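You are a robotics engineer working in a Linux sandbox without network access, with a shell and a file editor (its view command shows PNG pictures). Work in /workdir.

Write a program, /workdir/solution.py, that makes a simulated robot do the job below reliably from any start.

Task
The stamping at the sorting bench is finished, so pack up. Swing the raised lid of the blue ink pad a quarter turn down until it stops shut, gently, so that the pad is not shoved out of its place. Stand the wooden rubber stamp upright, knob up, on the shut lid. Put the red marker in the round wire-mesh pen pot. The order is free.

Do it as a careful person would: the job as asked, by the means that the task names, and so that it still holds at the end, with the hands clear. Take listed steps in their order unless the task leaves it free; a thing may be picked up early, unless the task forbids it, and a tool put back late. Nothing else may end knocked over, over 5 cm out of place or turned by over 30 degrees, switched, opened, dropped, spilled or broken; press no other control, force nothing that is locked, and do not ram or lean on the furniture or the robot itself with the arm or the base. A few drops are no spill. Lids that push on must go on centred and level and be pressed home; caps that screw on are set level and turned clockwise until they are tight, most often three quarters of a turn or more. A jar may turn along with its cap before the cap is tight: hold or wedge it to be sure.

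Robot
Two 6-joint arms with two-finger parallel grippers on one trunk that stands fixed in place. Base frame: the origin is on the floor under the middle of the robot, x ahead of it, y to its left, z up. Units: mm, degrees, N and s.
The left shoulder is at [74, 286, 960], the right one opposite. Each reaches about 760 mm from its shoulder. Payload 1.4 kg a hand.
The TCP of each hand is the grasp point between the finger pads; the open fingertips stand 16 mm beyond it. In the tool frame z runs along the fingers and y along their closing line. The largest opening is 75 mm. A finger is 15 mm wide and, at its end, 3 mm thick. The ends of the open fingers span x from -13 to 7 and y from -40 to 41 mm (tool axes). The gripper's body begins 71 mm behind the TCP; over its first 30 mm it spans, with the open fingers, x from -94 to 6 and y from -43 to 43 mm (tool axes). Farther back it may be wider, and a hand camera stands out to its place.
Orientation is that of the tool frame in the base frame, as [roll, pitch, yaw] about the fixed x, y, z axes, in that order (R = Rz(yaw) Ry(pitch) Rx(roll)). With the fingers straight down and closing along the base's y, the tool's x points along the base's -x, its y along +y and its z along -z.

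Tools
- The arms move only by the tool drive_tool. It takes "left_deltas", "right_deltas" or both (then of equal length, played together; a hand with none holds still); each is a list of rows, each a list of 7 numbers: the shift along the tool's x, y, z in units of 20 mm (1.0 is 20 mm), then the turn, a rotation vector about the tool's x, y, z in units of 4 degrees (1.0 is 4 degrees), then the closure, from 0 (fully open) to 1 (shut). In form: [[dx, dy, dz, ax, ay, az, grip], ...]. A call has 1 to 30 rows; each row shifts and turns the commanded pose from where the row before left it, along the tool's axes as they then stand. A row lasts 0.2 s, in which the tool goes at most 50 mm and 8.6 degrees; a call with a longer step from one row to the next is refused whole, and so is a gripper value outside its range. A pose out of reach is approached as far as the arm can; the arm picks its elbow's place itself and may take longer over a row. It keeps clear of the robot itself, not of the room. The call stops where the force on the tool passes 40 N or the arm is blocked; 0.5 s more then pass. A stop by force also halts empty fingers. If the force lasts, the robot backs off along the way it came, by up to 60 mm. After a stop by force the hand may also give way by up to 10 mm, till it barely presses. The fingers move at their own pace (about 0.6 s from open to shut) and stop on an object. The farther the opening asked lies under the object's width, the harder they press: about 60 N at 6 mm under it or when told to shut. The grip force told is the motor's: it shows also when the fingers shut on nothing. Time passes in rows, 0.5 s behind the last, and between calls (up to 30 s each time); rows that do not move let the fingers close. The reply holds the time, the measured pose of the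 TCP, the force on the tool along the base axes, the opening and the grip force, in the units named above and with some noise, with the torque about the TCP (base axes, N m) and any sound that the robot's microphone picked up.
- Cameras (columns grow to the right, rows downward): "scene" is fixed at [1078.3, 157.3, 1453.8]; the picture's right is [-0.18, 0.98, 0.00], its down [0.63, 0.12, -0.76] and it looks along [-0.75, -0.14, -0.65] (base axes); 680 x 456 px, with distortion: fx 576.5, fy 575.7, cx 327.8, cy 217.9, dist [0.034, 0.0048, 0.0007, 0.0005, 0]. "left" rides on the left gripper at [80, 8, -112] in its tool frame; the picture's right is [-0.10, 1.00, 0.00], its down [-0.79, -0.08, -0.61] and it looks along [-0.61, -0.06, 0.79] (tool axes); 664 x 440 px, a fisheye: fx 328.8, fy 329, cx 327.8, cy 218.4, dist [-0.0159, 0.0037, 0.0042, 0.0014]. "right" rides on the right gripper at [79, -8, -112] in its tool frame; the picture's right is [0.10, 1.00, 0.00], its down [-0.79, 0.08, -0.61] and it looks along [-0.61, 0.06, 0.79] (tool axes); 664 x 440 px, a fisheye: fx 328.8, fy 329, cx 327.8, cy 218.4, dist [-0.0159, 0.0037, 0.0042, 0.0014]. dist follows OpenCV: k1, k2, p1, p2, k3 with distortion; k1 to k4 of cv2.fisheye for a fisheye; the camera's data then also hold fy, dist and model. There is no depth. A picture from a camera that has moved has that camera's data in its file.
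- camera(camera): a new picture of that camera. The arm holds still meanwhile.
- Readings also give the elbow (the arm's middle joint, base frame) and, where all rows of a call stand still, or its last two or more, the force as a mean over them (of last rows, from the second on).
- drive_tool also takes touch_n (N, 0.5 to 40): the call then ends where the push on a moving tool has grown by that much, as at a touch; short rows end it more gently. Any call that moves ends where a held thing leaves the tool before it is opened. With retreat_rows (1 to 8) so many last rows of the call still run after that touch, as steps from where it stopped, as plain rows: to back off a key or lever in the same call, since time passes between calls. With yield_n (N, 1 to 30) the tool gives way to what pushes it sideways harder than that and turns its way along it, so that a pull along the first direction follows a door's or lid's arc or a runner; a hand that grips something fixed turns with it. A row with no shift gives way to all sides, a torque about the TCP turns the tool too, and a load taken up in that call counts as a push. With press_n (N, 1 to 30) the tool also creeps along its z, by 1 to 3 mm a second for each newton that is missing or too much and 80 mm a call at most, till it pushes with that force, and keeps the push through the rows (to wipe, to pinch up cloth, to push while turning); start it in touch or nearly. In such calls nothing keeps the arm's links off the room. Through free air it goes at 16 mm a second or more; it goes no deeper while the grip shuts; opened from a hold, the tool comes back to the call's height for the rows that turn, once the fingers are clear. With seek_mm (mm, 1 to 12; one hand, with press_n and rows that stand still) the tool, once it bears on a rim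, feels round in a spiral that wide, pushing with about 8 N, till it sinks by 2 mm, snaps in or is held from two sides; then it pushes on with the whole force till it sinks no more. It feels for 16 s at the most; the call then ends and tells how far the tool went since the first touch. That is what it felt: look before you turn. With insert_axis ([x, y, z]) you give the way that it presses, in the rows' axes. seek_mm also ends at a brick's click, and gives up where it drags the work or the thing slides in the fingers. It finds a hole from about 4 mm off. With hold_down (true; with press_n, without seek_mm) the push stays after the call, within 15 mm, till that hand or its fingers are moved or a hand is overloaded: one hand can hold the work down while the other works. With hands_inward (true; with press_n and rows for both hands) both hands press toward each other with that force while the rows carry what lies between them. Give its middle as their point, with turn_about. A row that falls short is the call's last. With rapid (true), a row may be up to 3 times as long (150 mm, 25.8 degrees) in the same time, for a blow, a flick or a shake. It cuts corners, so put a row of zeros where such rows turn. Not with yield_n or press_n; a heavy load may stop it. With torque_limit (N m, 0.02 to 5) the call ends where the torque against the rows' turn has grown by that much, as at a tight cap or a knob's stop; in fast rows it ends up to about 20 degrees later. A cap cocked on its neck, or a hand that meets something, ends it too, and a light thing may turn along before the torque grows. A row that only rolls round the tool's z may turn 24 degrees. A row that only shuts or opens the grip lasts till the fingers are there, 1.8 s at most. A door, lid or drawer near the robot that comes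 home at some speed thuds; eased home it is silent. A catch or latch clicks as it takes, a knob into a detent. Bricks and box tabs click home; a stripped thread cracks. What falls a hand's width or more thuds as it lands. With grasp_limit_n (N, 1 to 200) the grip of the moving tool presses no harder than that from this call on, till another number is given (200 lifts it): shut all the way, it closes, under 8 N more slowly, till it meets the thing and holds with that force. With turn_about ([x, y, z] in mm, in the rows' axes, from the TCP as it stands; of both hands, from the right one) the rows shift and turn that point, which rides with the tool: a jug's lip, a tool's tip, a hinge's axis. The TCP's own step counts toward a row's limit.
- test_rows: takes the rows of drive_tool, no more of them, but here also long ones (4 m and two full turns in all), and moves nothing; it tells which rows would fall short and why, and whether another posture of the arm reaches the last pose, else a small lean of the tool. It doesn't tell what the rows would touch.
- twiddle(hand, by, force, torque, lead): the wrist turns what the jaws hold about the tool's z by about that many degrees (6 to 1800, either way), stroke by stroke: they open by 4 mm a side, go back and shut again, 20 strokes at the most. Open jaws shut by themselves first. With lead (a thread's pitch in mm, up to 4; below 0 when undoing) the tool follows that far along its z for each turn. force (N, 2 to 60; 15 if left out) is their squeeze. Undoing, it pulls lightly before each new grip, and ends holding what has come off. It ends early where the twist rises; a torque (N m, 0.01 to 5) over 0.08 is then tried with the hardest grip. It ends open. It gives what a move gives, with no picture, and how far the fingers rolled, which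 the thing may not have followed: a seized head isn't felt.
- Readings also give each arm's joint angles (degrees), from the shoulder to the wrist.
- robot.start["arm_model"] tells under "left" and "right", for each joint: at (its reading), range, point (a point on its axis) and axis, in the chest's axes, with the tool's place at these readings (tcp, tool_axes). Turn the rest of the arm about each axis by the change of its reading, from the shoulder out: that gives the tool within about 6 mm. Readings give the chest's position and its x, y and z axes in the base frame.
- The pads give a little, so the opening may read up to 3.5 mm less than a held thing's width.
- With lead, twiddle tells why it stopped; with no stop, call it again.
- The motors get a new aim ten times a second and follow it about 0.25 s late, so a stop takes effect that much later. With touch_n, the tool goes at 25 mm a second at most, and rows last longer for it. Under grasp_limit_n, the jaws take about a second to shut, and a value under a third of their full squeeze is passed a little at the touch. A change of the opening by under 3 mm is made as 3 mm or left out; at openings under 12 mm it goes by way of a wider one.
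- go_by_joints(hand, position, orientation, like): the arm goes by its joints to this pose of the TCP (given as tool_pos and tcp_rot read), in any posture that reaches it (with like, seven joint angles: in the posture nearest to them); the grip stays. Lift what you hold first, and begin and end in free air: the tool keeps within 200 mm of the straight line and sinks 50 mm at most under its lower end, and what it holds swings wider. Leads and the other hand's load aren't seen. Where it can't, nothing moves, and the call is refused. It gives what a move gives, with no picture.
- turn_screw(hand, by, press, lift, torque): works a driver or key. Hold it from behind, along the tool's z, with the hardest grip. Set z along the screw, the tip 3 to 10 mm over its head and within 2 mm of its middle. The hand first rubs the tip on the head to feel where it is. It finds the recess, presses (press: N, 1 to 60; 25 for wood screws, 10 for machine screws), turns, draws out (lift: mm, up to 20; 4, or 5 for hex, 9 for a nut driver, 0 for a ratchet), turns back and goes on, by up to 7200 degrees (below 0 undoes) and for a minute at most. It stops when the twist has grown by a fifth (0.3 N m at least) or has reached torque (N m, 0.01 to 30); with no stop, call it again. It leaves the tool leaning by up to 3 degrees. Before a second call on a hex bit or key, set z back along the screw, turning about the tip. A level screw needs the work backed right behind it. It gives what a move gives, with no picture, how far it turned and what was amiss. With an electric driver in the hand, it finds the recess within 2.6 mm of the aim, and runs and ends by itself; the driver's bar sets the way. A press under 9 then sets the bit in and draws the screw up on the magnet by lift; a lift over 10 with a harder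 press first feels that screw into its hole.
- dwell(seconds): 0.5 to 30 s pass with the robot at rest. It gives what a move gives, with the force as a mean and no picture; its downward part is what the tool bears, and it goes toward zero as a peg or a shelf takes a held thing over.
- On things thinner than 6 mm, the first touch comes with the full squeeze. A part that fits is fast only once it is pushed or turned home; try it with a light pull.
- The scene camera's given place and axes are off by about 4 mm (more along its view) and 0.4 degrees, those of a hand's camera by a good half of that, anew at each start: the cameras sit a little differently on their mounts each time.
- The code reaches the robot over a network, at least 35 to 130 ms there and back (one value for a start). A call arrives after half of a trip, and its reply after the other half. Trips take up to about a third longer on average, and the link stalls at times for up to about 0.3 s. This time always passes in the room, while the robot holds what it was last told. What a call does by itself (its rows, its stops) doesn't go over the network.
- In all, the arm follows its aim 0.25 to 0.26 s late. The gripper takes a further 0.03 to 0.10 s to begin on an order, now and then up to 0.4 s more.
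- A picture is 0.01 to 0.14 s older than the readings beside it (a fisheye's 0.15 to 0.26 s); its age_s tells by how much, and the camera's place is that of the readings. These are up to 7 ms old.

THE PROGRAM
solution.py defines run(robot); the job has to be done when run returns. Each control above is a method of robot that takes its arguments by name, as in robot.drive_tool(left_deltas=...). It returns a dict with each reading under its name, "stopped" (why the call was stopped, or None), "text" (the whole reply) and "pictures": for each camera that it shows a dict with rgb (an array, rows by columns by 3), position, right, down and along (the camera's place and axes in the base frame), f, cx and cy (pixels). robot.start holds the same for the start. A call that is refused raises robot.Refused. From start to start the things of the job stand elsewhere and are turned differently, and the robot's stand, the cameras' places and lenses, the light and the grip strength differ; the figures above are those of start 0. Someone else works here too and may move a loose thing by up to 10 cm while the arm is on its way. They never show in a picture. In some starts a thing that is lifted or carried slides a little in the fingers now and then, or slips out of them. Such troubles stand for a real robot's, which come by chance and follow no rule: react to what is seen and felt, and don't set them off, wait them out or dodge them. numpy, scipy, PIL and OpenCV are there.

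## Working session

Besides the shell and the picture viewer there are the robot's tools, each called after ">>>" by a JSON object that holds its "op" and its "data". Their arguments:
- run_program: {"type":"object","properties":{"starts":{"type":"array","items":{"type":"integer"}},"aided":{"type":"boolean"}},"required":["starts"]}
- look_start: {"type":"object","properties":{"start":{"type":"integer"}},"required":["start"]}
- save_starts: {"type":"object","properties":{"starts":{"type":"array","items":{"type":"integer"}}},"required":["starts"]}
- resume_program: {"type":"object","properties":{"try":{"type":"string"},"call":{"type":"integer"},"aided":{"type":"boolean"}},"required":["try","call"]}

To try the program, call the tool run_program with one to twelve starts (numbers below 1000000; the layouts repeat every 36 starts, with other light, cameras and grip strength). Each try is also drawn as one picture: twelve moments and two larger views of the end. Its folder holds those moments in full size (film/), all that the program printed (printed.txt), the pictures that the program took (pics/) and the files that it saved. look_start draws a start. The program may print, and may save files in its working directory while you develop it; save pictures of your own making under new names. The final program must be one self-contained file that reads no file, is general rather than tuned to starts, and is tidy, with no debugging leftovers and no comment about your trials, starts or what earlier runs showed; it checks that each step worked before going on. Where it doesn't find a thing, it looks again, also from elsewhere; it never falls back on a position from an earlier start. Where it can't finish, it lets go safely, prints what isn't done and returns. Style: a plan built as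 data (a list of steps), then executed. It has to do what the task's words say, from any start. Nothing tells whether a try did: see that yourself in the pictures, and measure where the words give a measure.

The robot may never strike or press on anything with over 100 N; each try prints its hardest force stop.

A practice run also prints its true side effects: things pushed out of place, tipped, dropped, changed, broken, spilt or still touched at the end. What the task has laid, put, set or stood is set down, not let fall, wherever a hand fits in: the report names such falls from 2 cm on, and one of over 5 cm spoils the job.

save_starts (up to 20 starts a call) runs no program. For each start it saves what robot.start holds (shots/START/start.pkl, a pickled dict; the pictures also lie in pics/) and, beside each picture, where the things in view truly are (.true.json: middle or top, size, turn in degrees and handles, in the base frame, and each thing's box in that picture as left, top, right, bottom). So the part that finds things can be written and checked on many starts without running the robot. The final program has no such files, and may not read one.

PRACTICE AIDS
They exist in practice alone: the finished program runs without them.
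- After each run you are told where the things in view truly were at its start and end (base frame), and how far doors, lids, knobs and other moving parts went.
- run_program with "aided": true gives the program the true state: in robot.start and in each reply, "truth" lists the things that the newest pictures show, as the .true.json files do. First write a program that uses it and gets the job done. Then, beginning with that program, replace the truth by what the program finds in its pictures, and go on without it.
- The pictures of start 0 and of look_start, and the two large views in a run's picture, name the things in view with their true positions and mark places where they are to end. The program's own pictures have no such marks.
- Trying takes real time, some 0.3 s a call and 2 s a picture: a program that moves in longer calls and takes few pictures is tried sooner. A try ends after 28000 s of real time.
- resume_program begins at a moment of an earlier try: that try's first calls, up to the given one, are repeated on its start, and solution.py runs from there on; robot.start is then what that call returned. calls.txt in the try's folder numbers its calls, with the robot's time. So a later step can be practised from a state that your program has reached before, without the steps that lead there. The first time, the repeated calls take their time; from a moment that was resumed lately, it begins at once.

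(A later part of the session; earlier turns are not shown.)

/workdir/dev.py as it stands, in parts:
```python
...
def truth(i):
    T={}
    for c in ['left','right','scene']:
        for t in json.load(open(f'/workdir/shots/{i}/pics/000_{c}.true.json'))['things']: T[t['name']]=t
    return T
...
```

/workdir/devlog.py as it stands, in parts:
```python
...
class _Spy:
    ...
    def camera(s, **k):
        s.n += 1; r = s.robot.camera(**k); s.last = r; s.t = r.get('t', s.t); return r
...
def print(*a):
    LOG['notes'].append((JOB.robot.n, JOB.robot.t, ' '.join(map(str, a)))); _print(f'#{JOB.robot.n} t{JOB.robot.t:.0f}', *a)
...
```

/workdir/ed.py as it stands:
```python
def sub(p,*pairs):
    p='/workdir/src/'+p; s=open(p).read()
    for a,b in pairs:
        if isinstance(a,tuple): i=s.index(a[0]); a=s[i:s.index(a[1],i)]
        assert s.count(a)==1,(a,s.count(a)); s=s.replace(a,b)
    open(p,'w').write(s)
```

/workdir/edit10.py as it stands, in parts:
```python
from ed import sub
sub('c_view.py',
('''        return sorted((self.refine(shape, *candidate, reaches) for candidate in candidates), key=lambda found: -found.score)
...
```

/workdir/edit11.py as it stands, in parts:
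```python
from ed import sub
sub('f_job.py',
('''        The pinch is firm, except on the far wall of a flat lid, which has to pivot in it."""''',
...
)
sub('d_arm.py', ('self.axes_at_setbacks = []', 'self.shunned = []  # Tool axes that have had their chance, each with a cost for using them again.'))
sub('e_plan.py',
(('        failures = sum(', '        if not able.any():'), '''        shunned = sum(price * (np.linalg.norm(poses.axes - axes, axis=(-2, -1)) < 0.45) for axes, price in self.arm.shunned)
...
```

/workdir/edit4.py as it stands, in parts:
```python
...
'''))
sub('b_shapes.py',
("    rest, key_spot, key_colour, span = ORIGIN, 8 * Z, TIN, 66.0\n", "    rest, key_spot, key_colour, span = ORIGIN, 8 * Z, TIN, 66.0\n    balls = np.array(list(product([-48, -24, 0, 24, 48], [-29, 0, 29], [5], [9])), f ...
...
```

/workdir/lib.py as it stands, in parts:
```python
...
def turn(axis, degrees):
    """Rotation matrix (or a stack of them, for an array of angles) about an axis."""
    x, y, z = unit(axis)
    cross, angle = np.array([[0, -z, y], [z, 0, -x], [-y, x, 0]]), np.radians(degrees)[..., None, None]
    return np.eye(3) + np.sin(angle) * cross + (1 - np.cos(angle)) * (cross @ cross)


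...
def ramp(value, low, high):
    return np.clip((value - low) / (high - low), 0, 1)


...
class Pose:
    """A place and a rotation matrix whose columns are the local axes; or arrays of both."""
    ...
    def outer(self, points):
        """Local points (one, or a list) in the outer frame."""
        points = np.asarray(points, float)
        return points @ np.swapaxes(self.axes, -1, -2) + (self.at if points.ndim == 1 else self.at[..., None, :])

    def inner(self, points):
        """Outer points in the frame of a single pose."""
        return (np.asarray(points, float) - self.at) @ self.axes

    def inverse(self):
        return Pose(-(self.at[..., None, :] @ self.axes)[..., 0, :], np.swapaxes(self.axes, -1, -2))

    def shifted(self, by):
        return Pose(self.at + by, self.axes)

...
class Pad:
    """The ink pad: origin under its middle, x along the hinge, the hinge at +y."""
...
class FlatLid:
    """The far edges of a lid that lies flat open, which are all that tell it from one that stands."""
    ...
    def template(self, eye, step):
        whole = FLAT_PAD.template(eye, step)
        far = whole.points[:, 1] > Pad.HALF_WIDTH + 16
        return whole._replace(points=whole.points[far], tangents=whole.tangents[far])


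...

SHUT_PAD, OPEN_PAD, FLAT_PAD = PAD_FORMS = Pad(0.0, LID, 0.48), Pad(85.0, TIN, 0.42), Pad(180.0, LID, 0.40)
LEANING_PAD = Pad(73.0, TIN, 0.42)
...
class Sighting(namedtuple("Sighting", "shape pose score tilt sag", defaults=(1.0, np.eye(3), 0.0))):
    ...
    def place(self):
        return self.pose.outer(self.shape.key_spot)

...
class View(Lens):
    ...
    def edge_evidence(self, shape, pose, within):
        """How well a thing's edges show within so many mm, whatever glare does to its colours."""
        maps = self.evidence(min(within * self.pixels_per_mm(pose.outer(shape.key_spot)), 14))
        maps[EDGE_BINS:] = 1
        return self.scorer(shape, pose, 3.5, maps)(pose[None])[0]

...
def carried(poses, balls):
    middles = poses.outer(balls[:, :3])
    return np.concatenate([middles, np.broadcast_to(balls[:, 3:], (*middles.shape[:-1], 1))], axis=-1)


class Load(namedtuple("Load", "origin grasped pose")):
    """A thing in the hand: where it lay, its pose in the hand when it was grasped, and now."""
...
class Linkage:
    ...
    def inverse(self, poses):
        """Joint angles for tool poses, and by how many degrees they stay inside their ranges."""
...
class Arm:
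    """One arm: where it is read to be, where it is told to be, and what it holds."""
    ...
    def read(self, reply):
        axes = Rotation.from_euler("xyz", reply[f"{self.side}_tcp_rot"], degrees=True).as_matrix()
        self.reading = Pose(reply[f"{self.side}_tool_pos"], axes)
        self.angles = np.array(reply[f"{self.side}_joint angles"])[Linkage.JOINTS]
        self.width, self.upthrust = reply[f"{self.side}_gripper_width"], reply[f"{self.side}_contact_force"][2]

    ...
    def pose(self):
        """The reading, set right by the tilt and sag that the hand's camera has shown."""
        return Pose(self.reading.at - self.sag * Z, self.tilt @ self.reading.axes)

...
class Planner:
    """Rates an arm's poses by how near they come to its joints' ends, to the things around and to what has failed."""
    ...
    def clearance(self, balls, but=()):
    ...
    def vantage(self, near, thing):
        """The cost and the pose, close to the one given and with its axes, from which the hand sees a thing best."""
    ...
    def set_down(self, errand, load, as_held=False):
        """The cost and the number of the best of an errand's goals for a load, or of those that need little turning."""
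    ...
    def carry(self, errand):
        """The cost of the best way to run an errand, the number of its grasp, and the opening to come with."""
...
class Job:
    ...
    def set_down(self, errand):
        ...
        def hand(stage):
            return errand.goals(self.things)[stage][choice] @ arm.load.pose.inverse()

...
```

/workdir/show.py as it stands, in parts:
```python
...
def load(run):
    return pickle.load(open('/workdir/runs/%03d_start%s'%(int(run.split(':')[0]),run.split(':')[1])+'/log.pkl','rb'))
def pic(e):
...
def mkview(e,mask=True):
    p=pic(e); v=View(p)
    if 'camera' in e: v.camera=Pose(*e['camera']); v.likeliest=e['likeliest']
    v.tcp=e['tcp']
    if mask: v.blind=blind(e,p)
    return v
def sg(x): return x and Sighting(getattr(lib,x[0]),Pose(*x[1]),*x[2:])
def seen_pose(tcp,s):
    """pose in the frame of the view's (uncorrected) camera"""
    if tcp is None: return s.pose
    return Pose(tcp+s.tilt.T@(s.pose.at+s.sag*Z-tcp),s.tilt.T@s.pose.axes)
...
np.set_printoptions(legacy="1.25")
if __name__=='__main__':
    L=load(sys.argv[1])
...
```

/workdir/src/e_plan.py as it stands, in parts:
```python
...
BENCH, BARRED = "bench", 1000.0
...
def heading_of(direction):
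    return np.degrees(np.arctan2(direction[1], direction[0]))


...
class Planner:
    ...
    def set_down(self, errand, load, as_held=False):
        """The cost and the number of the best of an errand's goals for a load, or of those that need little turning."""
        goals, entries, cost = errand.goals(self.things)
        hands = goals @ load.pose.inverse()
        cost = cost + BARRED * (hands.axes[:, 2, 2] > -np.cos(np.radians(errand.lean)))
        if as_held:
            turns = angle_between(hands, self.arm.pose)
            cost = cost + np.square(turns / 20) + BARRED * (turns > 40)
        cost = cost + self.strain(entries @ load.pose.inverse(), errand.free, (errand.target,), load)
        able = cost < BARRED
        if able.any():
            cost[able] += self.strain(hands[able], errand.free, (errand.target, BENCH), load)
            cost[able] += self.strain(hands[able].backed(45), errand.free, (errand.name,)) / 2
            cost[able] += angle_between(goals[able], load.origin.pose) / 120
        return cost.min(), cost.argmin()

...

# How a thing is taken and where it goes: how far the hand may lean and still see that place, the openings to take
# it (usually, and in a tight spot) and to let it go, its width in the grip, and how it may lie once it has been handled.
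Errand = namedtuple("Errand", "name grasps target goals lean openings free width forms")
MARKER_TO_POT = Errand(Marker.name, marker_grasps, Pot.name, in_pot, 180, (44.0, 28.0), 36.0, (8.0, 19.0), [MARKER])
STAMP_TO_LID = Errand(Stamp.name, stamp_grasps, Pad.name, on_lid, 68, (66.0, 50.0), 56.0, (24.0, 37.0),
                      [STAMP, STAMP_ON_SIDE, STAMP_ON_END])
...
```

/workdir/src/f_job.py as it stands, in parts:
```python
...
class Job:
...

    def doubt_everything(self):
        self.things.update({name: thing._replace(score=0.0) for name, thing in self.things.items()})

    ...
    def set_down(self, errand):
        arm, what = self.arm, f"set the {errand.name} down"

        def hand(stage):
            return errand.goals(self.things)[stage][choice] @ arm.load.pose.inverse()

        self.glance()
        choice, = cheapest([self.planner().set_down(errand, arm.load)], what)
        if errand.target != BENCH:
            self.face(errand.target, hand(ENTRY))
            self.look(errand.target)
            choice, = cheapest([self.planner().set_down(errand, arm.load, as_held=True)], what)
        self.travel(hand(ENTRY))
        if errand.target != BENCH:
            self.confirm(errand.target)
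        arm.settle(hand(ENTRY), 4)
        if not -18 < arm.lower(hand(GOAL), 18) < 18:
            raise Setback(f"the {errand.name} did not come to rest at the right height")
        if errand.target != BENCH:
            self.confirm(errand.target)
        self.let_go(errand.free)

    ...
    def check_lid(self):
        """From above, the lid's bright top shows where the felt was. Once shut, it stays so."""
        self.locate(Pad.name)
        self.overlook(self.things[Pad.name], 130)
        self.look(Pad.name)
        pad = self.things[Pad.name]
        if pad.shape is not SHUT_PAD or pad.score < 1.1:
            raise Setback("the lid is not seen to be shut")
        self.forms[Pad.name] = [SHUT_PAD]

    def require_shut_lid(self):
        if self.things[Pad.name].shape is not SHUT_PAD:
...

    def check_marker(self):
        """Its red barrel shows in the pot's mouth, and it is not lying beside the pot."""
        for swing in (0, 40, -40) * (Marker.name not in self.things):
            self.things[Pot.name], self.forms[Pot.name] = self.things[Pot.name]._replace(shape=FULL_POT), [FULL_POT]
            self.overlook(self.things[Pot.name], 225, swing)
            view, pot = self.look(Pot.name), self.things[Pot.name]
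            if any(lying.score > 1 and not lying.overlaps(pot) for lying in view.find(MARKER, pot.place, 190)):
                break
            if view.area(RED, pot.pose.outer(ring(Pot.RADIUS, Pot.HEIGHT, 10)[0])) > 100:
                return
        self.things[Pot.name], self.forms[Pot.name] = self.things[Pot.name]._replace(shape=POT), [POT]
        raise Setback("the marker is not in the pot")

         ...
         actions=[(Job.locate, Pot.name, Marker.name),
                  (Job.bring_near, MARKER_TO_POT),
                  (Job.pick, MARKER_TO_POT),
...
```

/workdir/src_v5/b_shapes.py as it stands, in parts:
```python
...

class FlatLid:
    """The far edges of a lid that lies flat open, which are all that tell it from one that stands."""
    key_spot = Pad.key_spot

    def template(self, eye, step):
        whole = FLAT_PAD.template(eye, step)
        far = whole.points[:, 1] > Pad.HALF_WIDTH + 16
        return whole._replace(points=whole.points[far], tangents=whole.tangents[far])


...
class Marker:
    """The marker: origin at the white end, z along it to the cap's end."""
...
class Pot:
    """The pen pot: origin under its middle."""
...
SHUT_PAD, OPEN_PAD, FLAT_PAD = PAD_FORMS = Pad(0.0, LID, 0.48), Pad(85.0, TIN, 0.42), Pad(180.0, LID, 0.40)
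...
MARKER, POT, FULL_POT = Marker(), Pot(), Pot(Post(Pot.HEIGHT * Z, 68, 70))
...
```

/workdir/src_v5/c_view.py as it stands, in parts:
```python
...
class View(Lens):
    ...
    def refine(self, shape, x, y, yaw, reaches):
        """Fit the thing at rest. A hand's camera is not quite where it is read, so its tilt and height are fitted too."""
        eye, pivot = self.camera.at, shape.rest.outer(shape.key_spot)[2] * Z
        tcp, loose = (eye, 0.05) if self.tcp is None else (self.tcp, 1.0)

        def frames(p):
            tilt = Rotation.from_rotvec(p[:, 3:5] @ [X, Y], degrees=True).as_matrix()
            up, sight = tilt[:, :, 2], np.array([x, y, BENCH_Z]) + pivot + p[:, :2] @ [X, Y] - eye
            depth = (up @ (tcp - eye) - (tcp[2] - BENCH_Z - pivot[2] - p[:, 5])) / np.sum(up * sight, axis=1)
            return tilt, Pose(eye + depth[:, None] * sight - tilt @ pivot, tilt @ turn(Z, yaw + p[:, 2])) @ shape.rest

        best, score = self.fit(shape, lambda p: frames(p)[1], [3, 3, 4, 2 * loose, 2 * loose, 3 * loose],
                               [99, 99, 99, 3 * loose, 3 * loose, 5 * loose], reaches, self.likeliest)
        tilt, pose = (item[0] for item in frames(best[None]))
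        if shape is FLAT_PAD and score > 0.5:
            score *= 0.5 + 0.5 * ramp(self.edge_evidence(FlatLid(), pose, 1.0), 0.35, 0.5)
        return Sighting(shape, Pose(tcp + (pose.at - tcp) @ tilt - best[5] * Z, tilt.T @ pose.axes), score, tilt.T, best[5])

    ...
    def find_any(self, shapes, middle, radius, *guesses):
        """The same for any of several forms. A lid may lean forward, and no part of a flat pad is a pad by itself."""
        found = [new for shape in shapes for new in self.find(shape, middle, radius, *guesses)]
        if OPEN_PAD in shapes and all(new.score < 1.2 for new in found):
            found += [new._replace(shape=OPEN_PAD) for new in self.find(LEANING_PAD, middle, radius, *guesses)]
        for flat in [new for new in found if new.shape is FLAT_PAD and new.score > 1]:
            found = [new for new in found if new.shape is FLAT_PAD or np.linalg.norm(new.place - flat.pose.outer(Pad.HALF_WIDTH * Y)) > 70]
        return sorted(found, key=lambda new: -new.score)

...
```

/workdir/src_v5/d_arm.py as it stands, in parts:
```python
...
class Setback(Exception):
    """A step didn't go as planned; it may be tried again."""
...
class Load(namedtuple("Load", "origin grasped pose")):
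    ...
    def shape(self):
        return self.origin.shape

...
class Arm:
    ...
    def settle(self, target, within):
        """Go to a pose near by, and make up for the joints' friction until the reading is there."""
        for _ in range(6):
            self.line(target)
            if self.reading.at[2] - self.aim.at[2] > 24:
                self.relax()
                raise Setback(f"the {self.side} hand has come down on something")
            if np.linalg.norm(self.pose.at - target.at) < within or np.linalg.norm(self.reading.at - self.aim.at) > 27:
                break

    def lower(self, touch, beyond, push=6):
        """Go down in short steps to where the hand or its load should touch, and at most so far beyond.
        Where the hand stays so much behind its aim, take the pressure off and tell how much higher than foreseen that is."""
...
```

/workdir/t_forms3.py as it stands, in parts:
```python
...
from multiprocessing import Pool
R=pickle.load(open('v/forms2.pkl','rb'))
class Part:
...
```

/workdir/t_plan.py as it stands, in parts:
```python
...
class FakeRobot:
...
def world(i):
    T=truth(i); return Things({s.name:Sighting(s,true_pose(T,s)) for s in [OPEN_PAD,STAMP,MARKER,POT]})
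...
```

```bash
cd /workdir && export OMP_NUM_THREADS=1 OPENBLAS_NUM_THREADS=1; cat > t_forms5.py <<'EOF'
from show import *
from multiprocessing import Pool
R=pickle.load(open('v/forms2.pkl','rb'))
class LidSides:
    key_spot = Pad.key_spot
    def __init__(self, pad): self.pad = pad
    def template(self, eye, step):
        whole = self.pad.template(eye, step); lid = self.pad.lid.inner(whole.points)
        sides = (lid[:, 1] < -16) & (abs(lid[:,2]-3.75) < 4) & (whole.tangents[:, 0] == 0)
        return whole._replace(points=whole.points[sides], tangents=whole.tangents[sides])
_c={}
def one(r):
    (d,i,k,sc),n,where,F,truth=r
    if not F['FLAT_PAD'] or F['FLAT_PAD'][0][2]<0.45: return None
    if d not in _c: _c.clear(); _c[d]=pickle.load(open(d+'/log.pkl','rb'))
    e=_c[d]['views'][i]; v=mkview(e)
    s=sg(F['FLAT_PAD'][0]); pose=seen_pose(v.tcp,s)
    f=0.5+0.5*ramp(v.edge_evidence(FlatLid(),pose,1.0),0.35,0.5); raw=s.score/f if s.score/f>0.5 else s.score
    ev={(nm,w):float(v.edge_evidence(LidSides(getattr(lib,nm)),pose,w)) for nm in ('FLAT_PAD','OPEN_PAD') for w in (1.0,2.0)}
    return d[5:],n,k,sc,where[-2:],truth[2],s.score,raw,np.linalg.norm(s.pose.at-truth[0]),ev,max([x[2] for x in F['OPEN_PAD']]+[0]),max([x[2] for x in F['SHUT_PAD']]+[0])
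if __name__=='__main__':
    with Pool(2) as p: O=[o for o in p.map(one,R,chunksize=8) if o]
    pickle.dump(O,open('v/forms5.pkl','wb'))
EOF
time python t_forms5.py 2>&1 | tail -3
cat > t_forms6.py <<'EOF'
import pickle, numpy as np
from lib import ramp
O=pickle.load(open('v/forms5.pkl','rb'))
T=[o for o in O if o[2]=='flat' and o[8]<25]; F=[o for o in O if o[2]!='flat']
for nm,S in (('true',T),('false',F)):
    print(nm,len(S),'old >1:',sum(o[6]>1 for o in S),'raw>1',sum(o[7]>1 for o in S))
    for wf,wo in ((1.,1.),(1.,2.),(2.,2.)):
        D=np.array([o[9]['FLAT_PAD',wf]-o[9]['OPEN_PAD',wo] for o in S if o[7]>1])
        print('  ',wf,wo,np.percentile(D,[0,2,5,10,50,90,95,98,100]).round(2))
for o in sorted([o for o in T if o[7]>1],key=lambda o:o[9]['FLAT_PAD',2.]-o[9]['OPEN_PAD',2.])[:8]+sorted([o for o in F if o[7]>1],key=lambda o:-o[9]['FLAT_PAD',2.]+o[9]['OPEN_PAD',2.])[:8]:
    print(o[:6],np.round(o[6:9],2),np.round(list(o[9].values()),2),np.round(o[10:],2))
EOF
python t_forms6.py
```

```text
true 314 old >1: 261 raw>1 267
   1.0 1.0 [-0.32  0.02  0.11  0.23  0.55  0.7   0.73  0.74  0.84]
   1.0 2.0 [-0.33 -0.02  0.11  0.2   0.52  0.67  0.69  0.71  0.83]
   2.0 2.0 [-0.3   0.03  0.11  0.22  0.57  0.73  0.75  0.77  0.84]
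false 163 old >1: 9 raw>1 100
   1.0 1.0 [-0.7  -0.59 -0.56 -0.52 -0.18  0.04  0.07  0.1   0.15]
   1.0 2.0 [-0.76 -0.61 -0.58 -0.54 -0.25 -0.01  0.07  0.08  0.12]
   2.0 2.0 [-0.72 -0.6  -0.57 -0.53 -0.22  0.03  0.08  0.1   0.21]
('053_start18', 20, 'flat', False, ['approach', 'confirm'], 180.0) [1.75 1.75 7.48] [0.37 0.4  0.69 0.7 ] [1.12 1.42]
('063_start18', 25, 'flat', False, ['approach', 'confirm'], 180.0) [1.87 1.87 5.84] [0.39 0.41 0.69 0.7 ] [1.1  1.39]
('063_start18', 28, 'flat', False, ['approach', 'confirm'], 180.0) [1.82 1.82 7.87] [0.36 0.4  0.62 0.66] [1.2  1.06]
('053_start18', 23, 'flat', False, ['approach', 'confirm'], 180.0) [1.42 1.42 8.91] [0.4  0.43 0.66 0.68] [1.22 1.  ]
('051_start4', 11, 'flat', False, ['do', 'look'], 180.0) [1.32 1.39 9.88] [0.16 0.23 0.21 0.25] [1.45 0.83]
('061_start18', 25, 'flat', False, ['approach', 'confirm'], 180.0) [1.88 1.88 6.36] [0.52 0.57 0.52 0.55] [1.19 1.42]
('064_start18', 28, 'flat', False, ['approach', 'confirm'], 180.0) [1.52 1.52 7.13] [0.37 0.38 0.26 0.35] [1.15 1.13]
('050_start61', 80, 'flat', True, ['look', 'glance'], 180.0) [1.46 1.53 1.85] [0.5  0.56 0.31 0.49] [1.09 1.04]
('056_start64', 6, 'open', False, ['shut_lid', 'look'], 86.2) [0.75 1.51 4.37] [0.24 0.33 0.09 0.12] [1.78 0.2 ]
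('057_start82', 7, 'open', False, ['shut_lid', 'look'], 85.0) [ 0.58  1.17 25.01] [0.16 0.21 0.06 0.08] [1.73 0.68]
('057_start78', 8, 'open', False, ['shut_lid', 'look'], 85.0) [0.66 1.32 3.71] [0.22 0.25 0.11 0.15] [1.78 0.46]
('063_start41', 83, 'open', True, ['confirm', 'glance'], 89.6) [0.74 1.48 4.  ] [0.43 0.43 0.35 0.35] [1.38 0.72]
('049_start13', 54, 'open', True, ['confirm', 'glance'], 85.0) [0.5  1.01 4.17] [0.13 0.13 0.05 0.05] [1.7  0.17]
('064_start18', 57, 'open', False, ['lead_pad', 'look'], 86.9) [0.5  1.   3.95] [0.22 0.25 0.15 0.18] [1.84 0.29]
('048_start13', 7, 'open', True, ['look', 'glance'], 85.0) [0.52 1.03 4.03] [0.12 0.12 0.05 0.05] [1.66 0.58]
('050_start85', 8, 'open', False, ['shut_lid', 'look'], 85.0) [0.6  1.21 3.88] [0.17 0.19 0.1  0.15] [1.4 1.1]
real	2m21.945s
user	4m32.210s
sys	0m4.395s
```

```bash
cd /workdir && cat > t_forms6.py <<'EOF'
import pickle, numpy as np
from lib import ramp
O=pickle.load(open('v/forms5.pkl','rb'))
T=[o for o in O if o[2]=='flat' and o[8]<25]; F=[o for o in O if o[2]!='flat']
for o in F:
    if o[6]>0.88: print(o[:6],np.round(o[6:9],2),np.round(list(o[9].values()),2),np.round(o[10:],2))
def ev(name,f):
    Tl=[o for o in T if 'confirm' not in o[4]]
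    print(name,'true>1',sum(f(o)>1 for o in T),'of',len(T),'| not confirm',sum(f(o)>1 for o in Tl),'of',len(Tl),'false>1',sum(f(o)>1 for o in F),'max false',round(max(f(o) for o in F),2))
ev('old',lambda o:o[6])
for w in (1.,2.):
  for lo,hi in ((0,.15),(-.05,.15),(0.05,.2),(0.1,0.25),(0.1,0.3),(0.15,0.3),(0.2,0.35)):
    ev(f'sides only {w} {lo} {hi}',lambda o:o[7]*(0.5+0.5*ramp(o[9]['FLAT_PAD',w]-o[9]['OPEN_PAD',w],lo,hi)))
  for lo,hi in ((-.2,0),(-.1,.05),(-.1,.1)):
    ev(f'both {w} {lo} {hi}',lambda o:min(o[6],o[7]*(0.5+0.5*ramp(o[9]['FLAT_PAD',w]-o[9]['OPEN_PAD',w],lo,hi))))
EOF
python t_forms6.py
```

```text
('044_start41', 9, 'open', True, ['confirm', 'glance'], 85.0) [1.47 2.8  3.92] [0.36 0.36 0.47 0.47] [1.8  0.56]
('044_start43', 6, 'open', False, ['shut_lid', 'look'], 85.0) [0.88 1.76 5.79] [0.18 0.19 0.28 0.43] [1.82 0.46]
('050_start85', 23, 'open', True, ['confirm', 'glance'], 85.0) [ 0.97  1.94 15.13] [0.3  0.46 0.57 0.67] [1.65 0.28]
('053_start21', 45, 'open', True, ['confirm', 'glance'], 83.8) [ 1.52  1.79 11.53] [0.33 0.33 0.62 0.62] [1.68 0.4 ]
('056_start70', 8, 'open', True, ['confirm', 'glance'], 85.0) [1.13 1.77 3.74] [0.26 0.26 0.69 0.69] [1.84 0.33]
('057_start77', 6, 'open', True, ['look', 'glance'], 85.0) [ 1.46  1.52 11.37] [0.37 0.37 0.58 0.58] [1.66 0.62]
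('062_start16', 72, 'open', True, ['confirm', 'glance'], 84.2) [ 0.93  1.44 13.5 ] [0.14 0.14 0.73 0.73] [1.86 0.35]
('062_start41', 47, 'open', True, ['confirm', 'glance'], 89.1) [1.86 1.86 3.43] [0.34 0.34 0.8  0.8 ] [1.66 1.02]
('063_start16', 75, 'open', True, ['confirm', 'glance'], 82.9) [ 0.9   1.22 13.48] [0.12 0.12 0.71 0.71] [1.78 0.36]
('063_start7', 43, 'open', False, ['check_lid', 'look'], 94.2) [1.04 1.18 7.2 ] [0.14 0.24 0.32 0.61] [1.51 0.39]
('064_start21', 45, 'open', True, ['confirm', 'glance'], 87.4) [ 1.27  2.53 10.5 ] [0.28 0.28 0.75 0.75] [1.51 0.57]
('065_start95', 10, 'open', False, ['check_lid', 'look'], 85.0) [1.26 1.26 5.83] [0.63 0.66 0.6  0.77] [2.12 0.58]
('065_start95', 6, 'open', False, ['shut_lid', 'look'], 85.0) [1.26 1.26 4.81] [0.59 0.61 0.8  0.86] [2.24 0.48]
old true>1 261 of 314 | not confirm 147 of 151 false>1 9 max false 1.86
sides only 1.0 0 0.15 true>1 260 of 314 | not confirm 149 of 151 false>1 5 max false 1.51
sides only 1.0 -0.05 0.15 true>1 261 of 314 | not confirm 149 of 151 false>1 12 max false 1.51
sides only 1.0 0.05 0.2 true>1 260 of 314 | not confirm 149 of 151 false>1 3 max false 1.4
sides only 1.0 0.1 0.25 true>1 249 of 314 | not confirm 143 of 151 false>1 3 max false 1.4
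sides only 1.0 0.1 0.3 true>1 248 of 314 | not confirm 143 of 151 false>1 2 max false 1.4
sides only 1.0 0.15 0.3 true>1 244 of 314 | not confirm 141 of 151 false>1 2 max false 1.4
sides only 1.0 0.2 0.35 true>1 239 of 314 | not confirm 139 of 151 false>1 2 max false 1.4
both 1.0 -0.2 0 true>1 257 of 314 | not confirm 147 of 151 false>1 3 max false 1.47
both 1.0 -0.1 0.05 true>1 256 of 314 | not confirm 146 of 151 false>1 3 max false 1.4
both 1.0 -0.1 0.1 true>1 256 of 314 | not confirm 146 of 151 false>1 3 max false 1.4
sides only 2.0 0 0.15 true>1 260 of 314 | not confirm 149 of 151 false>1 7 max false 1.51
sides only 2.0 -0.05 0.15 true>1 261 of 314 | not confirm 149 of 151 false>1 8 max false 1.51
sides only 2.0 0.05 0.2 true>1 258 of 314 | not confirm 148 of 151 false>1 3 max false 1.51
sides only 2.0 0.1 0.25 true>1 249 of 314 | not confirm 143 of 151 false>1 3 max false 1.4
sides only 2.0 0.1 0.3 true>1 247 of 314 | not confirm 142 of 151 false>1 3 max false 1.4
sides only 2.0 0.15 0.3 true>1 243 of 314 | not confirm 140 of 151 false>1 3 max false 1.4
sides only 2.0 0.2 0.35 true>1 238 of 314 | not confirm 139 of 151 false>1 2 max false 1.4
both 2.0 -0.2 0 true>1 257 of 314 | not confirm 147 of 151 false>1 2 max false 1.47
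both 2.0 -0.1 0.05 true>1 257 of 314 | not confirm 147 of 151 false>1 2 max false 1.4
both 2.0 -0.1 0.1 true>1 256 of 314 | not confirm 146 of 151 false>1 2 max false 1.4
```

```bash
cd /workdir && cat > t_forms6.py <<'EOF'
import pickle, numpy as np
from lib import ramp
O=pickle.load(open('v/forms5.pkl','rb'))
def winner(o,f,m):
    fl,op,sh=f(o),o[10],o[11]
    if fl>1: op*=op>m*fl; sh*=sh>m*fl
    return ['flat','open','shut'][np.argmax([fl,op,sh])]
S=[o for o in O if not (o[2]=='flat' and 'confirm' in o[4] and not o[3])]
C=[o for o in O if o[2]=='flat' and 'confirm' in o[4] and not o[3] and o[8]<25]
def ev(name,f,m):
    bad=[o for o in S if winner(o,f,m)!=o[2]]
    print(name,m,{k:sum(o[2]==k for o in bad) for k in('flat','open','shut')},'of',len(S),'confirm <.35',sum(f(o)<.35 for o in C),'<1',sum(f(o)<1 for o in C),'of',len(C)); return bad
for o in ev('old',lambda o:o[6],9): print('    ',o[:6],np.round(o[6:9],2),np.round(list(o[9].values()),2),np.round(o[10:],2))
for fl in (0.5,0.4):
  for lo,hi in ((0,.15),(0.05,.2),(-0.05,.15)):
    for m in (1.25,1.4):
      b=ev(f'{fl} {lo} {hi}',lambda o:o[7]*(fl+(1-fl)*ramp(o[9]['FLAT_PAD',1.]-o[9]['OPEN_PAD',1.],lo,hi)) if o[7]>.5 else o[7],m)
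      if (fl,lo,m)==(0.4,0.05,1.25):
        for o in b: print('    ',o[:6],np.round(o[6:9],2),np.round(list(o[9].values()),2),np.round(o[10:],2))
EOF
python t_forms6.py
```

```text
old 9 {'flat': 5, 'open': 12, 'shut': 0} of 339 confirm <.35 0 <1 45 of 138
     ('044_start41', 9, 'open', True, ['confirm', 'glance'], 85.0) [1.47 2.8  3.92] [0.36 0.36 0.47 0.47] [1.8  0.56]
     ('050_start50', 85, 'flat', True, ['look', 'glance'], 179.9) [ 0.56  1.12 15.5 ] [0.24 0.45 0.06 0.08] [0.92 0.65]
     ('053_start21', 45, 'open', True, ['confirm', 'glance'], 83.8) [ 1.52  1.79 11.53] [0.33 0.33 0.62 0.62] [1.68 0.4 ]
     ('053_start31', 33, 'flat', True, ['locate', 'glance'], 175.3) [ 0.9   1.23 19.33] [0.43 0.59 0.05 0.08] [1.1  0.62]
     ('055_start11', 29, 'flat', True, ['confirm', 'glance'], 180.0) [0.97 1.25 7.03] [0.57 0.57 0.09 0.09] [1.11 0.32]
     ('056_start70', 8, 'open', True, ['confirm', 'glance'], 85.0) [1.13 1.77 3.74] [0.26 0.26 0.69 0.69] [1.84 0.33]
     ('057_start77', 6, 'open', True, ['look', 'glance'], 85.0) [ 1.46  1.52 11.37] [0.37 0.37 0.58 0.58] [1.66 0.62]
     ('057_start79', 10, 'open', True, ['confirm', 'glance'], 85.0) [ 0.47  0.72 67.6 ] [0.42 0.42 0.16 0.16] [0.94 0.98]
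     ('061_start18', 87, 'open', True, ['confirm', 'glance'], 77.0) [ 0.6  0.6 81. ] [0.65 0.65 0.12 0.12] [1.1  1.18]
     ('061_start24', 14, 'flat', False, ['lead_pad', 'look'], 180.0) [ 0.64  1.27 17.13] [0.37 0.39 0.12 0.18] [0.72 0.92]
     ('061_start7', 27, 'flat', True, ['confirm', 'glance'], 180.0) [ 0.86  0.86 10.15] [0.59 0.59 0.56 0.56] [0.54 1.  ]
     ('061_start7', 51, 'open', True, ['look', 'glance'], 68.8) [ 0.62  0.62 77.83] [0.36 0.36 0.09 0.09] [0.53 1.24]
     ('062_start41', 47, 'open', True, ['confirm', 'glance'], 89.1) [1.86 1.86 3.43] [0.34 0.34 0.8  0.8 ] [1.66 1.02]
     ('063_start7', 43, 'open', False, ['check_lid', 'look'], 94.2) [1.04 1.18 7.2 ] [0.14 0.24 0.32 0.61] [1.51 0.39]
     ('064_start21', 45, 'open', True, ['confirm', 'glance'], 87.4) [ 1.27  2.53 10.5 ] [0.28 0.28 0.75 0.75] [1.51 0.57]
     ('065_start95', 10, 'open', False, ['check_lid', 'look'], 85.0) [1.26 1.26 5.83] [0.63 0.66 0.6  0.77] [2.12 0.58]
     ('065_start95', 6, 'open', False, ['shut_lid', 'look'], 85.0) [1.26 1.26 4.81] [0.59 0.61 0.8  0.86] [2.24 0.48]
0.5 0 0.15 1.25 {'flat': 6, 'open': 6, 'shut': 0} of 339 confirm <.35 0 <1 49 of 138
0.5 0 0.15 1.4 {'flat': 5, 'open': 7, 'shut': 0} of 339 confirm <.35 0 <1 49 of 138
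0.5 0.05 0.2 1.25 {'flat': 7, 'open': 4, 'shut': 0} of 339 confirm <.35 0 <1 49 of 138
0.5 0.05 0.2 1.4 {'flat': 5, 'open': 5, 'shut': 0} of 339 confirm <.35 0 <1 49 of 138
0.5 -0.05 0.15 1.25 {'flat': 6, 'open': 6, 'shut': 0} of 339 confirm <.35 0 <1 48 of 138
0.5 -0.05 0.15 1.4 {'flat': 5, 'open': 8, 'shut': 0} of 339 confirm <.35 0 <1 48 of 138
0.4 0 0.15 1.25 {'flat': 6, 'open': 4, 'shut': 0} of 339 confirm <.35 0 <1 49 of 138
0.4 0 0.15 1.4 {'flat': 5, 'open': 5, 'shut': 0} of 339 confirm <.35 0 <1 49 of 138
0.4 0.05 0.2 1.25 {'flat': 10, 'open': 3, 'shut': 0} of 339 confirm <.35 0 <1 50 of 138
     ('051_start21', 11, 'flat', True, ['look', 'glance'], 180.0) [ 1.73  1.73 11.3 ] [0.61 0.61 0.51 0.51] [1.41 0.79]
     ('051_start4', 11, 'flat', False, ['do', 'look'], 180.0) [1.32 1.39 9.88] [0.16 0.23 0.21 0.25] [1.45 0.83]
     ('052_start21', 46, 'flat', True, ['confirm', 'glance'], 180.0) [ 1.71  1.71 10.69] [0.57 0.57 0.47 0.47] [1.4  0.88]
     ('053_start21', 16, 'flat', True, ['confirm', 'glance'], 180.0) [ 1.72  1.72 10.46] [0.61 0.61 0.51 0.51] [1.44 0.78]
     ('053_start29', 55, 'flat', False, ['lead_pad', 'look'], 180.0) [1.44 1.44 6.1 ] [0.85 0.89 0.13 0.18] [0.92 1.82]
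     ('053_start5', 17, 'flat', True, ['confirm', 'glance'], 180.0) [1.88 1.88 3.36] [0.76 0.76 0.66 0.66] [1.47 1.02]
     ('057_start79', 10, 'open', True, ['confirm', 'glance'], 85.0) [ 0.47  0.72 67.6 ] [0.42 0.42 0.16 0.16] [0.94 0.98]
     ('060_start19', 47, 'flat', True, ['confirm', 'glance'], 180.0) [0.73 0.73 8.18] [0.39 0.39 0.33 0.33] [0.62 0.47]
     ('060_start19', 12, 'flat', False, ['lead_pad', 'look'], 180.0) [1.07 1.07 7.38] [0.66 0.71 0.07 0.08] [0.96 1.55]
     ('061_start18', 87, 'open', True, ['confirm', 'glance'], 77.0) [ 0.6  0.6 81. ] [0.65 0.65 0.12 0.12] [1.1  1.18]
     ('061_start7', 27, 'flat', True, ['confirm', 'glance'], 180.0) [ 0.86  0.86 10.15] [0.59 0.59 0.56 0.56] [0.54 1.  ]
     ('061_start7', 51, 'open', True, ['look', 'glance'], 68.8) [ 0.62  0.62 77.83] [0.36 0.36 0.09 0.09] [0.53 1.24]
     ('063_start7', 22, 'flat', True, ['confirm', 'glance'], 180.0) [ 0.85  0.85 10.64] [0.6  0.6  0.54 0.54] [0.69 0.58]
0.4 0.05 0.2 1.4 {'flat': 6, 'open': 3, 'shut': 0} of 339 confirm <.35 0 <1 50 of 138
0.4 -0.05 0.15 1.25 {'flat': 6, 'open': 5, 'shut': 0} of 339 confirm <.35 0 <1 48 of 138
0.4 -0.05 0.15 1.4 {'flat': 5, 'open': 5, 'shut': 0} of 339 confirm <.35 0 <1 48 of 138
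```

```bash
cd /workdir && cat > t_forms6.py <<'EOF'
import pickle, numpy as np
from lib import ramp
O=pickle.load(open('v/forms5.pkl','rb'))
def winner(o,f,m):
    fl,op,sh=f(o),o[10],o[11]
    if fl>1: op*=op>m*fl; sh=0
    return ['flat','open','shut'][np.argmax([fl,op,sh])]
S=[o for o in O if not (o[2]=='flat' and 'confirm' in o[4] and not o[3])]
C=[o for o in O if o[2]=='flat' and 'confirm' in o[4] and not o[3] and o[8]<25]
def ev(name,f,m):
    bad=[o for o in S if winner(o,f,m)!=o[2]]
    print(name,m,{k:sum(o[2]==k for o in bad) for k in('flat','open','shut')},'of',len(S),'confirm <.35',sum(f(o)<.35 for o in C),'<1',sum(f(o)<1 for o in C),'of',len(C)); return bad
ev('old',lambda o:o[6],1.15)
for fl in (0.4,0.33):
  for lo,hi in ((0,.1),(0,.15),(-0.05,.1),(-0.1,0.1)):
    for m in (1.15,1.25):
      b=ev(f'{fl} {lo} {hi}',lambda o:o[7]*(fl+(1-fl)*ramp(o[9]['FLAT_PAD',1.]-o[9]['OPEN_PAD',1.],lo,hi)) if o[7]>.5 else o[7],m)
      if (fl,lo,hi,m)==(0.4,0,0.1,1.15):
        for o in b: print('    ',o[:6],np.round(o[6:9],2),np.round(list(o[9].values()),2),np.round(o[10:],2))
EOF
python t_forms6.py
```

```text
old 1.15 {'flat': 5, 'open': 6, 'shut': 0} of 339 confirm <.35 0 <1 45 of 138
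0.4 0 0.1 1.15 {'flat': 4, 'open': 4, 'shut': 0} of 339 confirm <.35 0 <1 49 of 138
     ('051_start4', 11, 'flat', False, ['do', 'look'], 180.0) [1.32 1.39 9.88] [0.16 0.23 0.21 0.25] [1.45 0.83]
     ('057_start79', 10, 'open', True, ['confirm', 'glance'], 85.0) [ 0.47  0.72 67.6 ] [0.42 0.42 0.16 0.16] [0.94 0.98]
     ('060_start19', 47, 'flat', True, ['confirm', 'glance'], 180.0) [0.73 0.73 8.18] [0.39 0.39 0.33 0.33] [0.62 0.47]
     ('061_start18', 87, 'open', True, ['confirm', 'glance'], 77.0) [ 0.6  0.6 81. ] [0.65 0.65 0.12 0.12] [1.1  1.18]
     ('061_start7', 27, 'flat', True, ['confirm', 'glance'], 180.0) [ 0.86  0.86 10.15] [0.59 0.59 0.56 0.56] [0.54 1.  ]
     ('061_start7', 51, 'open', True, ['look', 'glance'], 68.8) [ 0.62  0.62 77.83] [0.36 0.36 0.09 0.09] [0.53 1.24]
     ('063_start41', 83, 'open', True, ['confirm', 'glance'], 89.6) [0.74 1.48 4.  ] [0.43 0.43 0.35 0.35] [1.38 0.72]
     ('063_start7', 22, 'flat', True, ['confirm', 'glance'], 180.0) [ 0.85  0.85 10.64] [0.6  0.6  0.54 0.54] [0.69 0.58]
0.4 0 0.1 1.25 {'flat': 4, 'open': 5, 'shut': 0} of 339 confirm <.35 0 <1 49 of 138
0.4 0 0.15 1.15 {'flat': 4, 'open': 3, 'shut': 0} of 339 confirm <.35 0 <1 49 of 138
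0.4 0 0.15 1.25 {'flat': 4, 'open': 4, 'shut': 0} of 339 confirm <.35 0 <1 49 of 138
0.4 -0.05 0.1 1.15 {'flat': 2, 'open': 4, 'shut': 0} of 339 confirm <.35 0 <1 48 of 138
0.4 -0.05 0.1 1.25 {'flat': 2, 'open': 5, 'shut': 0} of 339 confirm <.35 0 <1 48 of 138
0.4 -0.1 0.1 1.15 {'flat': 2, 'open': 4, 'shut': 0} of 339 confirm <.35 0 <1 48 of 138
0.4 -0.1 0.1 1.25 {'flat': 2, 'open': 6, 'shut': 0} of 339 confirm <.35 0 <1 48 of 138
0.33 0 0.1 1.15 {'flat': 4, 'open': 4, 'shut': 0} of 339 confirm <.35 0 <1 49 of 138
0.33 0 0.1 1.25 {'flat': 4, 'open': 5, 'shut': 0} of 339 confirm <.35 0 <1 49 of 138
0.33 0 0.15 1.15 {'flat': 4, 'open': 3, 'shut': 0} of 339 confirm <.35 0 <1 49 of 138
0.33 0 0.15 1.25 {'flat': 4, 'open': 4, 'shut': 0} of 339 confirm <.35 0 <1 49 of 138
0.33 -0.05 0.1 1.15 {'flat': 3, 'open': 4, 'shut': 0} of 339 confirm <.35 0 <1 48 of 138
0.33 -0.05 0.1 1.25 {'flat': 3, 'open': 5, 'shut': 0} of 339 confirm <.35 0 <1 48 of 138
0.33 -0.1 0.1 1.15 {'flat': 2, 'open': 4, 'shut': 0} of 339 confirm <.35 0 <1 48 of 138
0.33 -0.1 0.1 1.25 {'flat': 2, 'open': 6, 'shut': 0} of 339 confirm <.35 0 <1 48 of 138
```

```bash
cd /workdir && python - <<'EOF'
from ed import sub
sub('b_shapes.py',
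('''class FlatLid:
    """The far edges of a lid that lies flat open, which are all that tell it from one that stands."""
    key_spot = Pad.key_spot

    def template(self, eye, step):
        whole = FLAT_PAD.template(eye, step)
        far = whole.points[:, 1] > Pad.HALF_WIDTH + 16
        return whole._replace(points=whole.points[far], tangents=whole.tangents[far])
''','''class LidSides:
    """The short edges of a pad's lid, which best tell one that lies flat open from one that stands."""
    key_spot = Pad.key_spot

    def __init__(self, pad):
        self.pad = pad

    def template(self, eye, step):
        whole = self.pad.template(eye, step)
        _, along, depth = self.pad.lid.inner(whole.points).T
        sides = (along < -16) & (abs(depth - 4) < 4.5) & (whole.tangents[:, 0] == 0)
        return whole._replace(points=whole.points[sides], tangents=whole.tangents[sides])
'''))
sub('c_view.py',
('''            score *= 0.5 + 0.5 * ramp(self.edge_evidence(FlatLid(), pose, 1.0), 0.35, 0.5)
''','''            lying, standing = (self.edge_evidence(LidSides(form), pose, 1.0) for form in (FLAT_PAD, OPEN_PAD))
            score *= 0.4 + 0.6 * ramp(lying - standing, -0.05, 0.12)
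'''),
('''        """The same for any of several forms. A lid may lean forward, and no part of a flat pad is a pad by itself."""''',
 '''        """The same for any of several forms. A lid may lean forward, and half of a flat pad may pass for another form."""'''),
('''            found = [new for new in found if new.shape is FLAT_PAD or np.linalg.norm(new.place - flat.pose.outer(Pad.HALF_WIDTH * Y)) > 70]
''','''            hinge, handicap = flat.pose.outer(Pad.HALF_WIDTH * Y), {FLAT_PAD: 0, OPEN_PAD: 1.15, SHUT_PAD: np.inf}
            found = [new for new in found
                     if np.linalg.norm(new.place - hinge) > 70 or new.score > handicap[new.shape] * flat.score]
'''))
sub('d_arm.py',
('''            if np.linalg.norm(self.pose.at - target.at) < within or np.linalg.norm(self.reading.at - self.aim.at) > 27:
                break
''','''            if np.linalg.norm(self.pose.at - target.at) < within or np.linalg.norm(self.reading.at - self.aim.at) > 27:
                break
        if np.hypot(*(self.pose.at - target.at)[:2]) > 12:
            raise Setback(f"the {self.side} hand can't get to its place")
'''))
sub('e_plan.py',
('''        cost = cost + BARRED * (hands.axes[:, 2, 2] > -np.cos(np.radians(errand.lean)))
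''','''        if errand.target != BENCH:
            cost = cost + BARRED * (hands.axes[:, 2] @ self.arm.camera.axes[:, 2] > np.sin(np.radians(errand.gaze)))
'''),
('''# How a thing is taken and where it goes: how far the hand may lean and still see that place, the openings to take
# it (usually, and in a tight spot) and to let it go, its width in the grip, and how it may lie once it has been handled.
Errand = namedtuple("Errand", "name grasps target goals lean openings free width forms")
MARKER_TO_POT = Errand(Marker.name, marker_grasps, Pot.name, in_pot, 180,''',
'''# How a thing is taken and where it goes: how far up the hand's camera may gaze and still see that place, the openings to
# take it (usually, and in a tight spot) and to let it go, its width in the grip, and how it may lie once it has been handled.
Errand = namedtuple("Errand", "name grasps target goals gaze openings free width forms")
MARKER_TO_POT = Errand(Marker.name, marker_grasps, Pot.name, in_pot, -5,'''),
('''on_lid, 68,''','''on_lid, 16,'''))
sub('f_job.py',
('''    def doubt_everything(self):''','''    def assume(self, shape):
        self.things[shape.name], self.forms[shape.name] = self.things[shape.name]._replace(shape=shape), [shape]

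    def doubt_everything(self):'''),
('''        self.forms[Pad.name] = [SHUT_PAD]

''','''        self.assume(SHUT_PAD)

'''),
('''    def check_marker(self):''','''    def require_empty_pot(self):
        """The marker may stick out of the pot, until it has been found elsewhere."""
        if Marker.name not in self.things:
            raise Setback("the marker is not on the bench")
        self.assume(POT)

    def check_marker(self):'''),
('''            self.things[Pot.name], self.forms[Pot.name] = self.things[Pot.name]._replace(shape=FULL_POT), [FULL_POT]
''','''            self.assume(FULL_POT)
'''),
('''        self.things[Pot.name], self.forms[Pot.name] = self.things[Pot.name]._replace(shape=POT), [POT]
''',''),
('''                  (Job.bring_near, MARKER_TO_POT),''','''                  (Job.require_empty_pot,),
                  (Job.bring_near, MARKER_TO_POT),'''))
EOF
./build.sh; export OMP_NUM_THREADS=1 OPENBLAS_NUM_THREADS=1; cat t_plan.py | head -40
```

```text
from dev import *
import multiprocessing as mp
class FakeRobot:
    def __init__(s,i): s.start=pickle.load(open(f'shots/{i}/start.pkl','rb'))
def world(i):
    T=truth(i); return Things({s.name:Sighting(s,true_pose(T,s)) for s in [OPEN_PAD,STAMP,MARKER,POT]})
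def desc(a,p):
    q,sl=a.linkage.inverse(p); return f"{q.round().astype(int).tolist()} tilt {np.degrees(np.arccos(-p.axes[2,2])):.0f}".replace(', ',',')
def one(i):
    r=FakeRobot(i); W=world(i); s=f'{i}: '; t0=time.time()
    A=[Arm(r,h) for h in ('left','right')]
    s+='push '+' '.join(f'{Planner(a,W).push()[0]:.1f}' for a in A)
    W[Pad.name]=W[Pad.name]._replace(shape=SHUT_PAD)
    for E in (MARKER_TO_POT,STAMP_TO_LID):
        P=[(*Planner(a,W).carry(E),a) for a in A]
        s+=' | '+E.name[-6:]+' '+' '.join(f'{p[0]:.1f}' for p in P)
        c,g,_,a=min(P,key=lambda p:p[0]); G=E.grasps(W[E.name].pose)[0][g]; h=G.inverse()@W[E.name].pose
        c,k=Planner(a,W).set_down(E,Load(W[E.name],h,h)); goals,_,gc=E.goals(W)
        s+=f' {desc(a,G)} > {desc(a,goals[k]@h.inverse())} gc{gc[k]:.1f}'
        if E is MARKER_TO_POT: del W[E.name]; W[Pot.name]=W[Pot.name]._replace(shape=FULL_POT)
    return s+f' {time.time()-t0:.1f}s'
if __name__=='__main__':
    with mp.Pool(2) as p:
        for s in p.imap(one,eval(sys.argv[1])): print(s,flush=True)
```

```bash
cd /workdir && export OMP_NUM_THREADS=1 OPENBLAS_NUM_THREADS=1; cat > t_gaze.py <<'EOF'
from t_plan import *
def one(i):
    rng=np.random.default_rng(i)
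    r=FakeRobot(i%36); W=world(i%36); out=[]
    A=[Arm(r,h) for h in ('left','right')]
    W[Pad.name]=W[Pad.name]._replace(shape=SHUT_PAD)
    if i>=36:
        m=W[Marker.name]; c=m.place*[1,1,0]
        for _ in range(50):
            p=Pose(c+[*rng.uniform(-90,90,2),0],turn(Z,rng.uniform(0,360)))@m.pose.shifted(-c); n=m._replace(pose=p)
            if Planner(A[0],W).clearance(carried(p,Marker.balls)[None],(Marker.name,BENCH))[0]>3: W[Marker.name]=n; break
    E=MARKER_TO_POT
    P=[(*Planner(a,W).carry(E),a) for a in A]
    c,g,_,a=min(P,key=lambda p:p[0]); G=E.grasps(W[E.name].pose)[0][g]; h=G.inverse()@W[E.name].pose
    if c>=BARRED: return i,c,0,0
    a.load=Load(W.pop(E.name),h,h); a.width=13.
    c2,k=Planner(a,W).set_down(E,a.load); hand=E.goals(W)[1][k]@h.inverse()
    el=np.degrees(np.arcsin(hand.axes[2]@a.camera.axes[:,2]))
    vc,vp=Planner(a,W).vantage(hand,W[Pot.name])
    return i,round(c,1),round(el),round(vc,1)
if __name__=='__main__':
    with mp.Pool(2) as p: R=p.map(one,range(108))
    print([r for r in R if r[1]>=1000]); R=[r for r in R if r[1]<1000]
    print(sorted(R,key=lambda r:-r[2])[:12]); print(sorted(R,key=lambda r:-r[3])[:8]);  print(sorted(R,key=lambda r:-r[1])[:8])
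EOF
time python t_gaze.py
```

```text
[(41, np.float64(1011.9491225158527), 0, 0), (46, inf, 0, 0), (55, inf, 0, 0), (60, np.float64(1004.9185766973346), 0, 0), (64, np.float64(1005.971873543049), 0, 0), (72, inf, 0, 0), (77, np.float64(1014.2164314172525), 0, 0), (82, inf, 0, 0), (84, inf, 0, 0), (100, inf, 0, 0), (101, inf, 0, 0), (104, np.float64(2015.6483588056392), 0, 0)]
[(71, np.float64(13.2), -5, np.float64(10.4)), (75, np.float64(5.5), -5, np.float64(6.4)), (105, np.float64(7.5), -5, np.float64(23.3)), (26, np.float64(8.0), -60, np.float64(9.5)), (34, np.float64(7.6), -60, np.float64(13.0)), (42, np.float64(8.3), -60, np.float64(19.5)), (89, np.float64(9.0), -60, np.float64(11.5)), (39, np.float64(6.4), -61, np.float64(16.6)), (69, np.float64(7.1), -61, np.float64(10.9)), (20, np.float64(1.3), -62, np.float64(5.5)), (45, np.float64(1.9), -62, np.float64(7.3)), (50, np.float64(5.5), -62, np.float64(6.4))]
[(105, np.float64(7.5), -5, np.float64(23.3)), (42, np.float64(8.3), -60, np.float64(19.5)), (5, np.float64(2.2), -64, np.float64(19.2)), (16, np.float64(1.4), -67, np.float64(16.8)), (39, np.float64(6.4), -61, np.float64(16.6)), (6, np.float64(1.5), -67, np.float64(16.2)), (33, np.float64(1.4), -67, np.float64(16.2)), (24, np.float64(1.5), -67, np.float64(14.8))]
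[(71, np.float64(13.2), -5, np.float64(10.4)), (58, np.float64(10.6), -77, np.float64(4.9)), (95, np.float64(9.8), -77, np.float64(2.3)), (94, np.float64(9.1), -62, np.float64(6.1)), (89, np.float64(9.0), -60, np.float64(11.5)), (42, np.float64(8.3), -60, np.float64(19.5)), (26, np.float64(8.0), -60, np.float64(9.5)), (34, np.float64(7.6), -60, np.float64(13.0))]
real	0m17.148s
user	0m31.195s
sys	0m0.642s
```

```bash
cd /workdir && export OMP_NUM_THREADS=1 OPENBLAS_NUM_THREADS=1; sed -i 's/in_pot, -5,/in_pot, -20,/' src/e_plan.py; ./build.sh; cat t_moved.py; python - <<'EOF'
import re
s=open('t_gaze.py').read().replace("if c>=BARRED: return i,c,0,0","if c>=BARRED: return i,c,W[E.name].place.round().tolist(),round(heading_of(W[E.name].pose.axes[:,2])),round(Planner(a,W).clearance(carried(W[E.name].pose,Marker.balls)[None],(Marker.name,BENCH))[0])")
open('t_gaze.py','w').write(s)
EOF
python t_gaze.py | head -1
```

```text
from show import *
for d in sorted(glob.glob('/workdir/runs/0*')):
    try: L=pickle.load(open(d+'/log.pkl','rb'))
    except Exception: continue
    if not isinstance(L,dict) or 'views' not in L: continue
    prev={}; out=[]
    for e in L['views']:
        if not e.get('truth'): continue
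        T=tr(e)
        for n in ('ink pad','pen pot','red marker','rubber stamp'):
            if n in T:
                c=np.array(T[n]['centre'])
                if n in prev and np.linalg.norm(c-prev[n][0])>18 and abs(c[2]-prev[n][0][2])<2 and c[2]<{'ink pad':728,'pen pot':771,'red marker':729,'rubber stamp':761}[n]:
                    dl=((c-prev[n][0])@turn(Z,prev[n][1]))[:2].round().tolist()
                    out.append(f"{n[-6:]}#{prev[n][3]}-{e['n']}{(e['where'] or ['',''])[-2:]} d{dl} yaw{(T[n]['yaw']-prev[n][1]+180)%360-180:.0f}"+(f" lid {prev[n][2]}->{T.get('ink pad lid',{}).get('now')}" if n=='ink pad' else ''))
                prev[n]=(c,T[n]['yaw'],T.get('ink pad lid',{}).get('now'),e['n'])
    if out: print(d[14:],' | '.join(out)[:330])
    else: print(d[14:],end='; ')
[(41, np.float64(1011.9491225158527), [604.0, 103.0, 727.0], 45, 13), (46, inf, [695.0, -121.0, 727.0], 98, 47), (55, inf, [583.0, 122.0, 727.0], 79, 138), (60, np.float64(1004.9185766973346), [591.0, -30.0, 727.0], 20, 7), (64, np.float64(1005.971873543049), [653.0, 9.0, 727.0], 24, 145), (72, inf, [634.0, -34.0, 727.0], 83, 101), (77, np.float64(1014.2164314172525), [609.0, 92.0, 727.0], 58, 17), (82, inf, [711.0, 19.0, 727.0], 78, 65), (84, inf, [615.0, 77.0, 727.0], -90, 59), (100, inf, [633.0, 22.0, 727.0], 104, 51), (101, inf, [603.0, 30.0, 727.0], -77, 29), (104, np.float64(2015.6483588056392), [584.0, 90.0, 727.0], 78, 61)]
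```

```bash
cd /workdir && export OMP_NUM_THREADS=1 OPENBLAS_NUM_THREADS=1; python t_moved.py | tr '|' '\n' | grep -E "marker#" | cut -c1-150
```

```text
011_start16; 011_start17 marker#41-46['check_marker', 'look'] d[-5.0, -18.0] yaw1
045_start0; 045_start3; 046_start0 marker#26-50['look', 'glance'] d[11.0, -15.0] yaw-180
```

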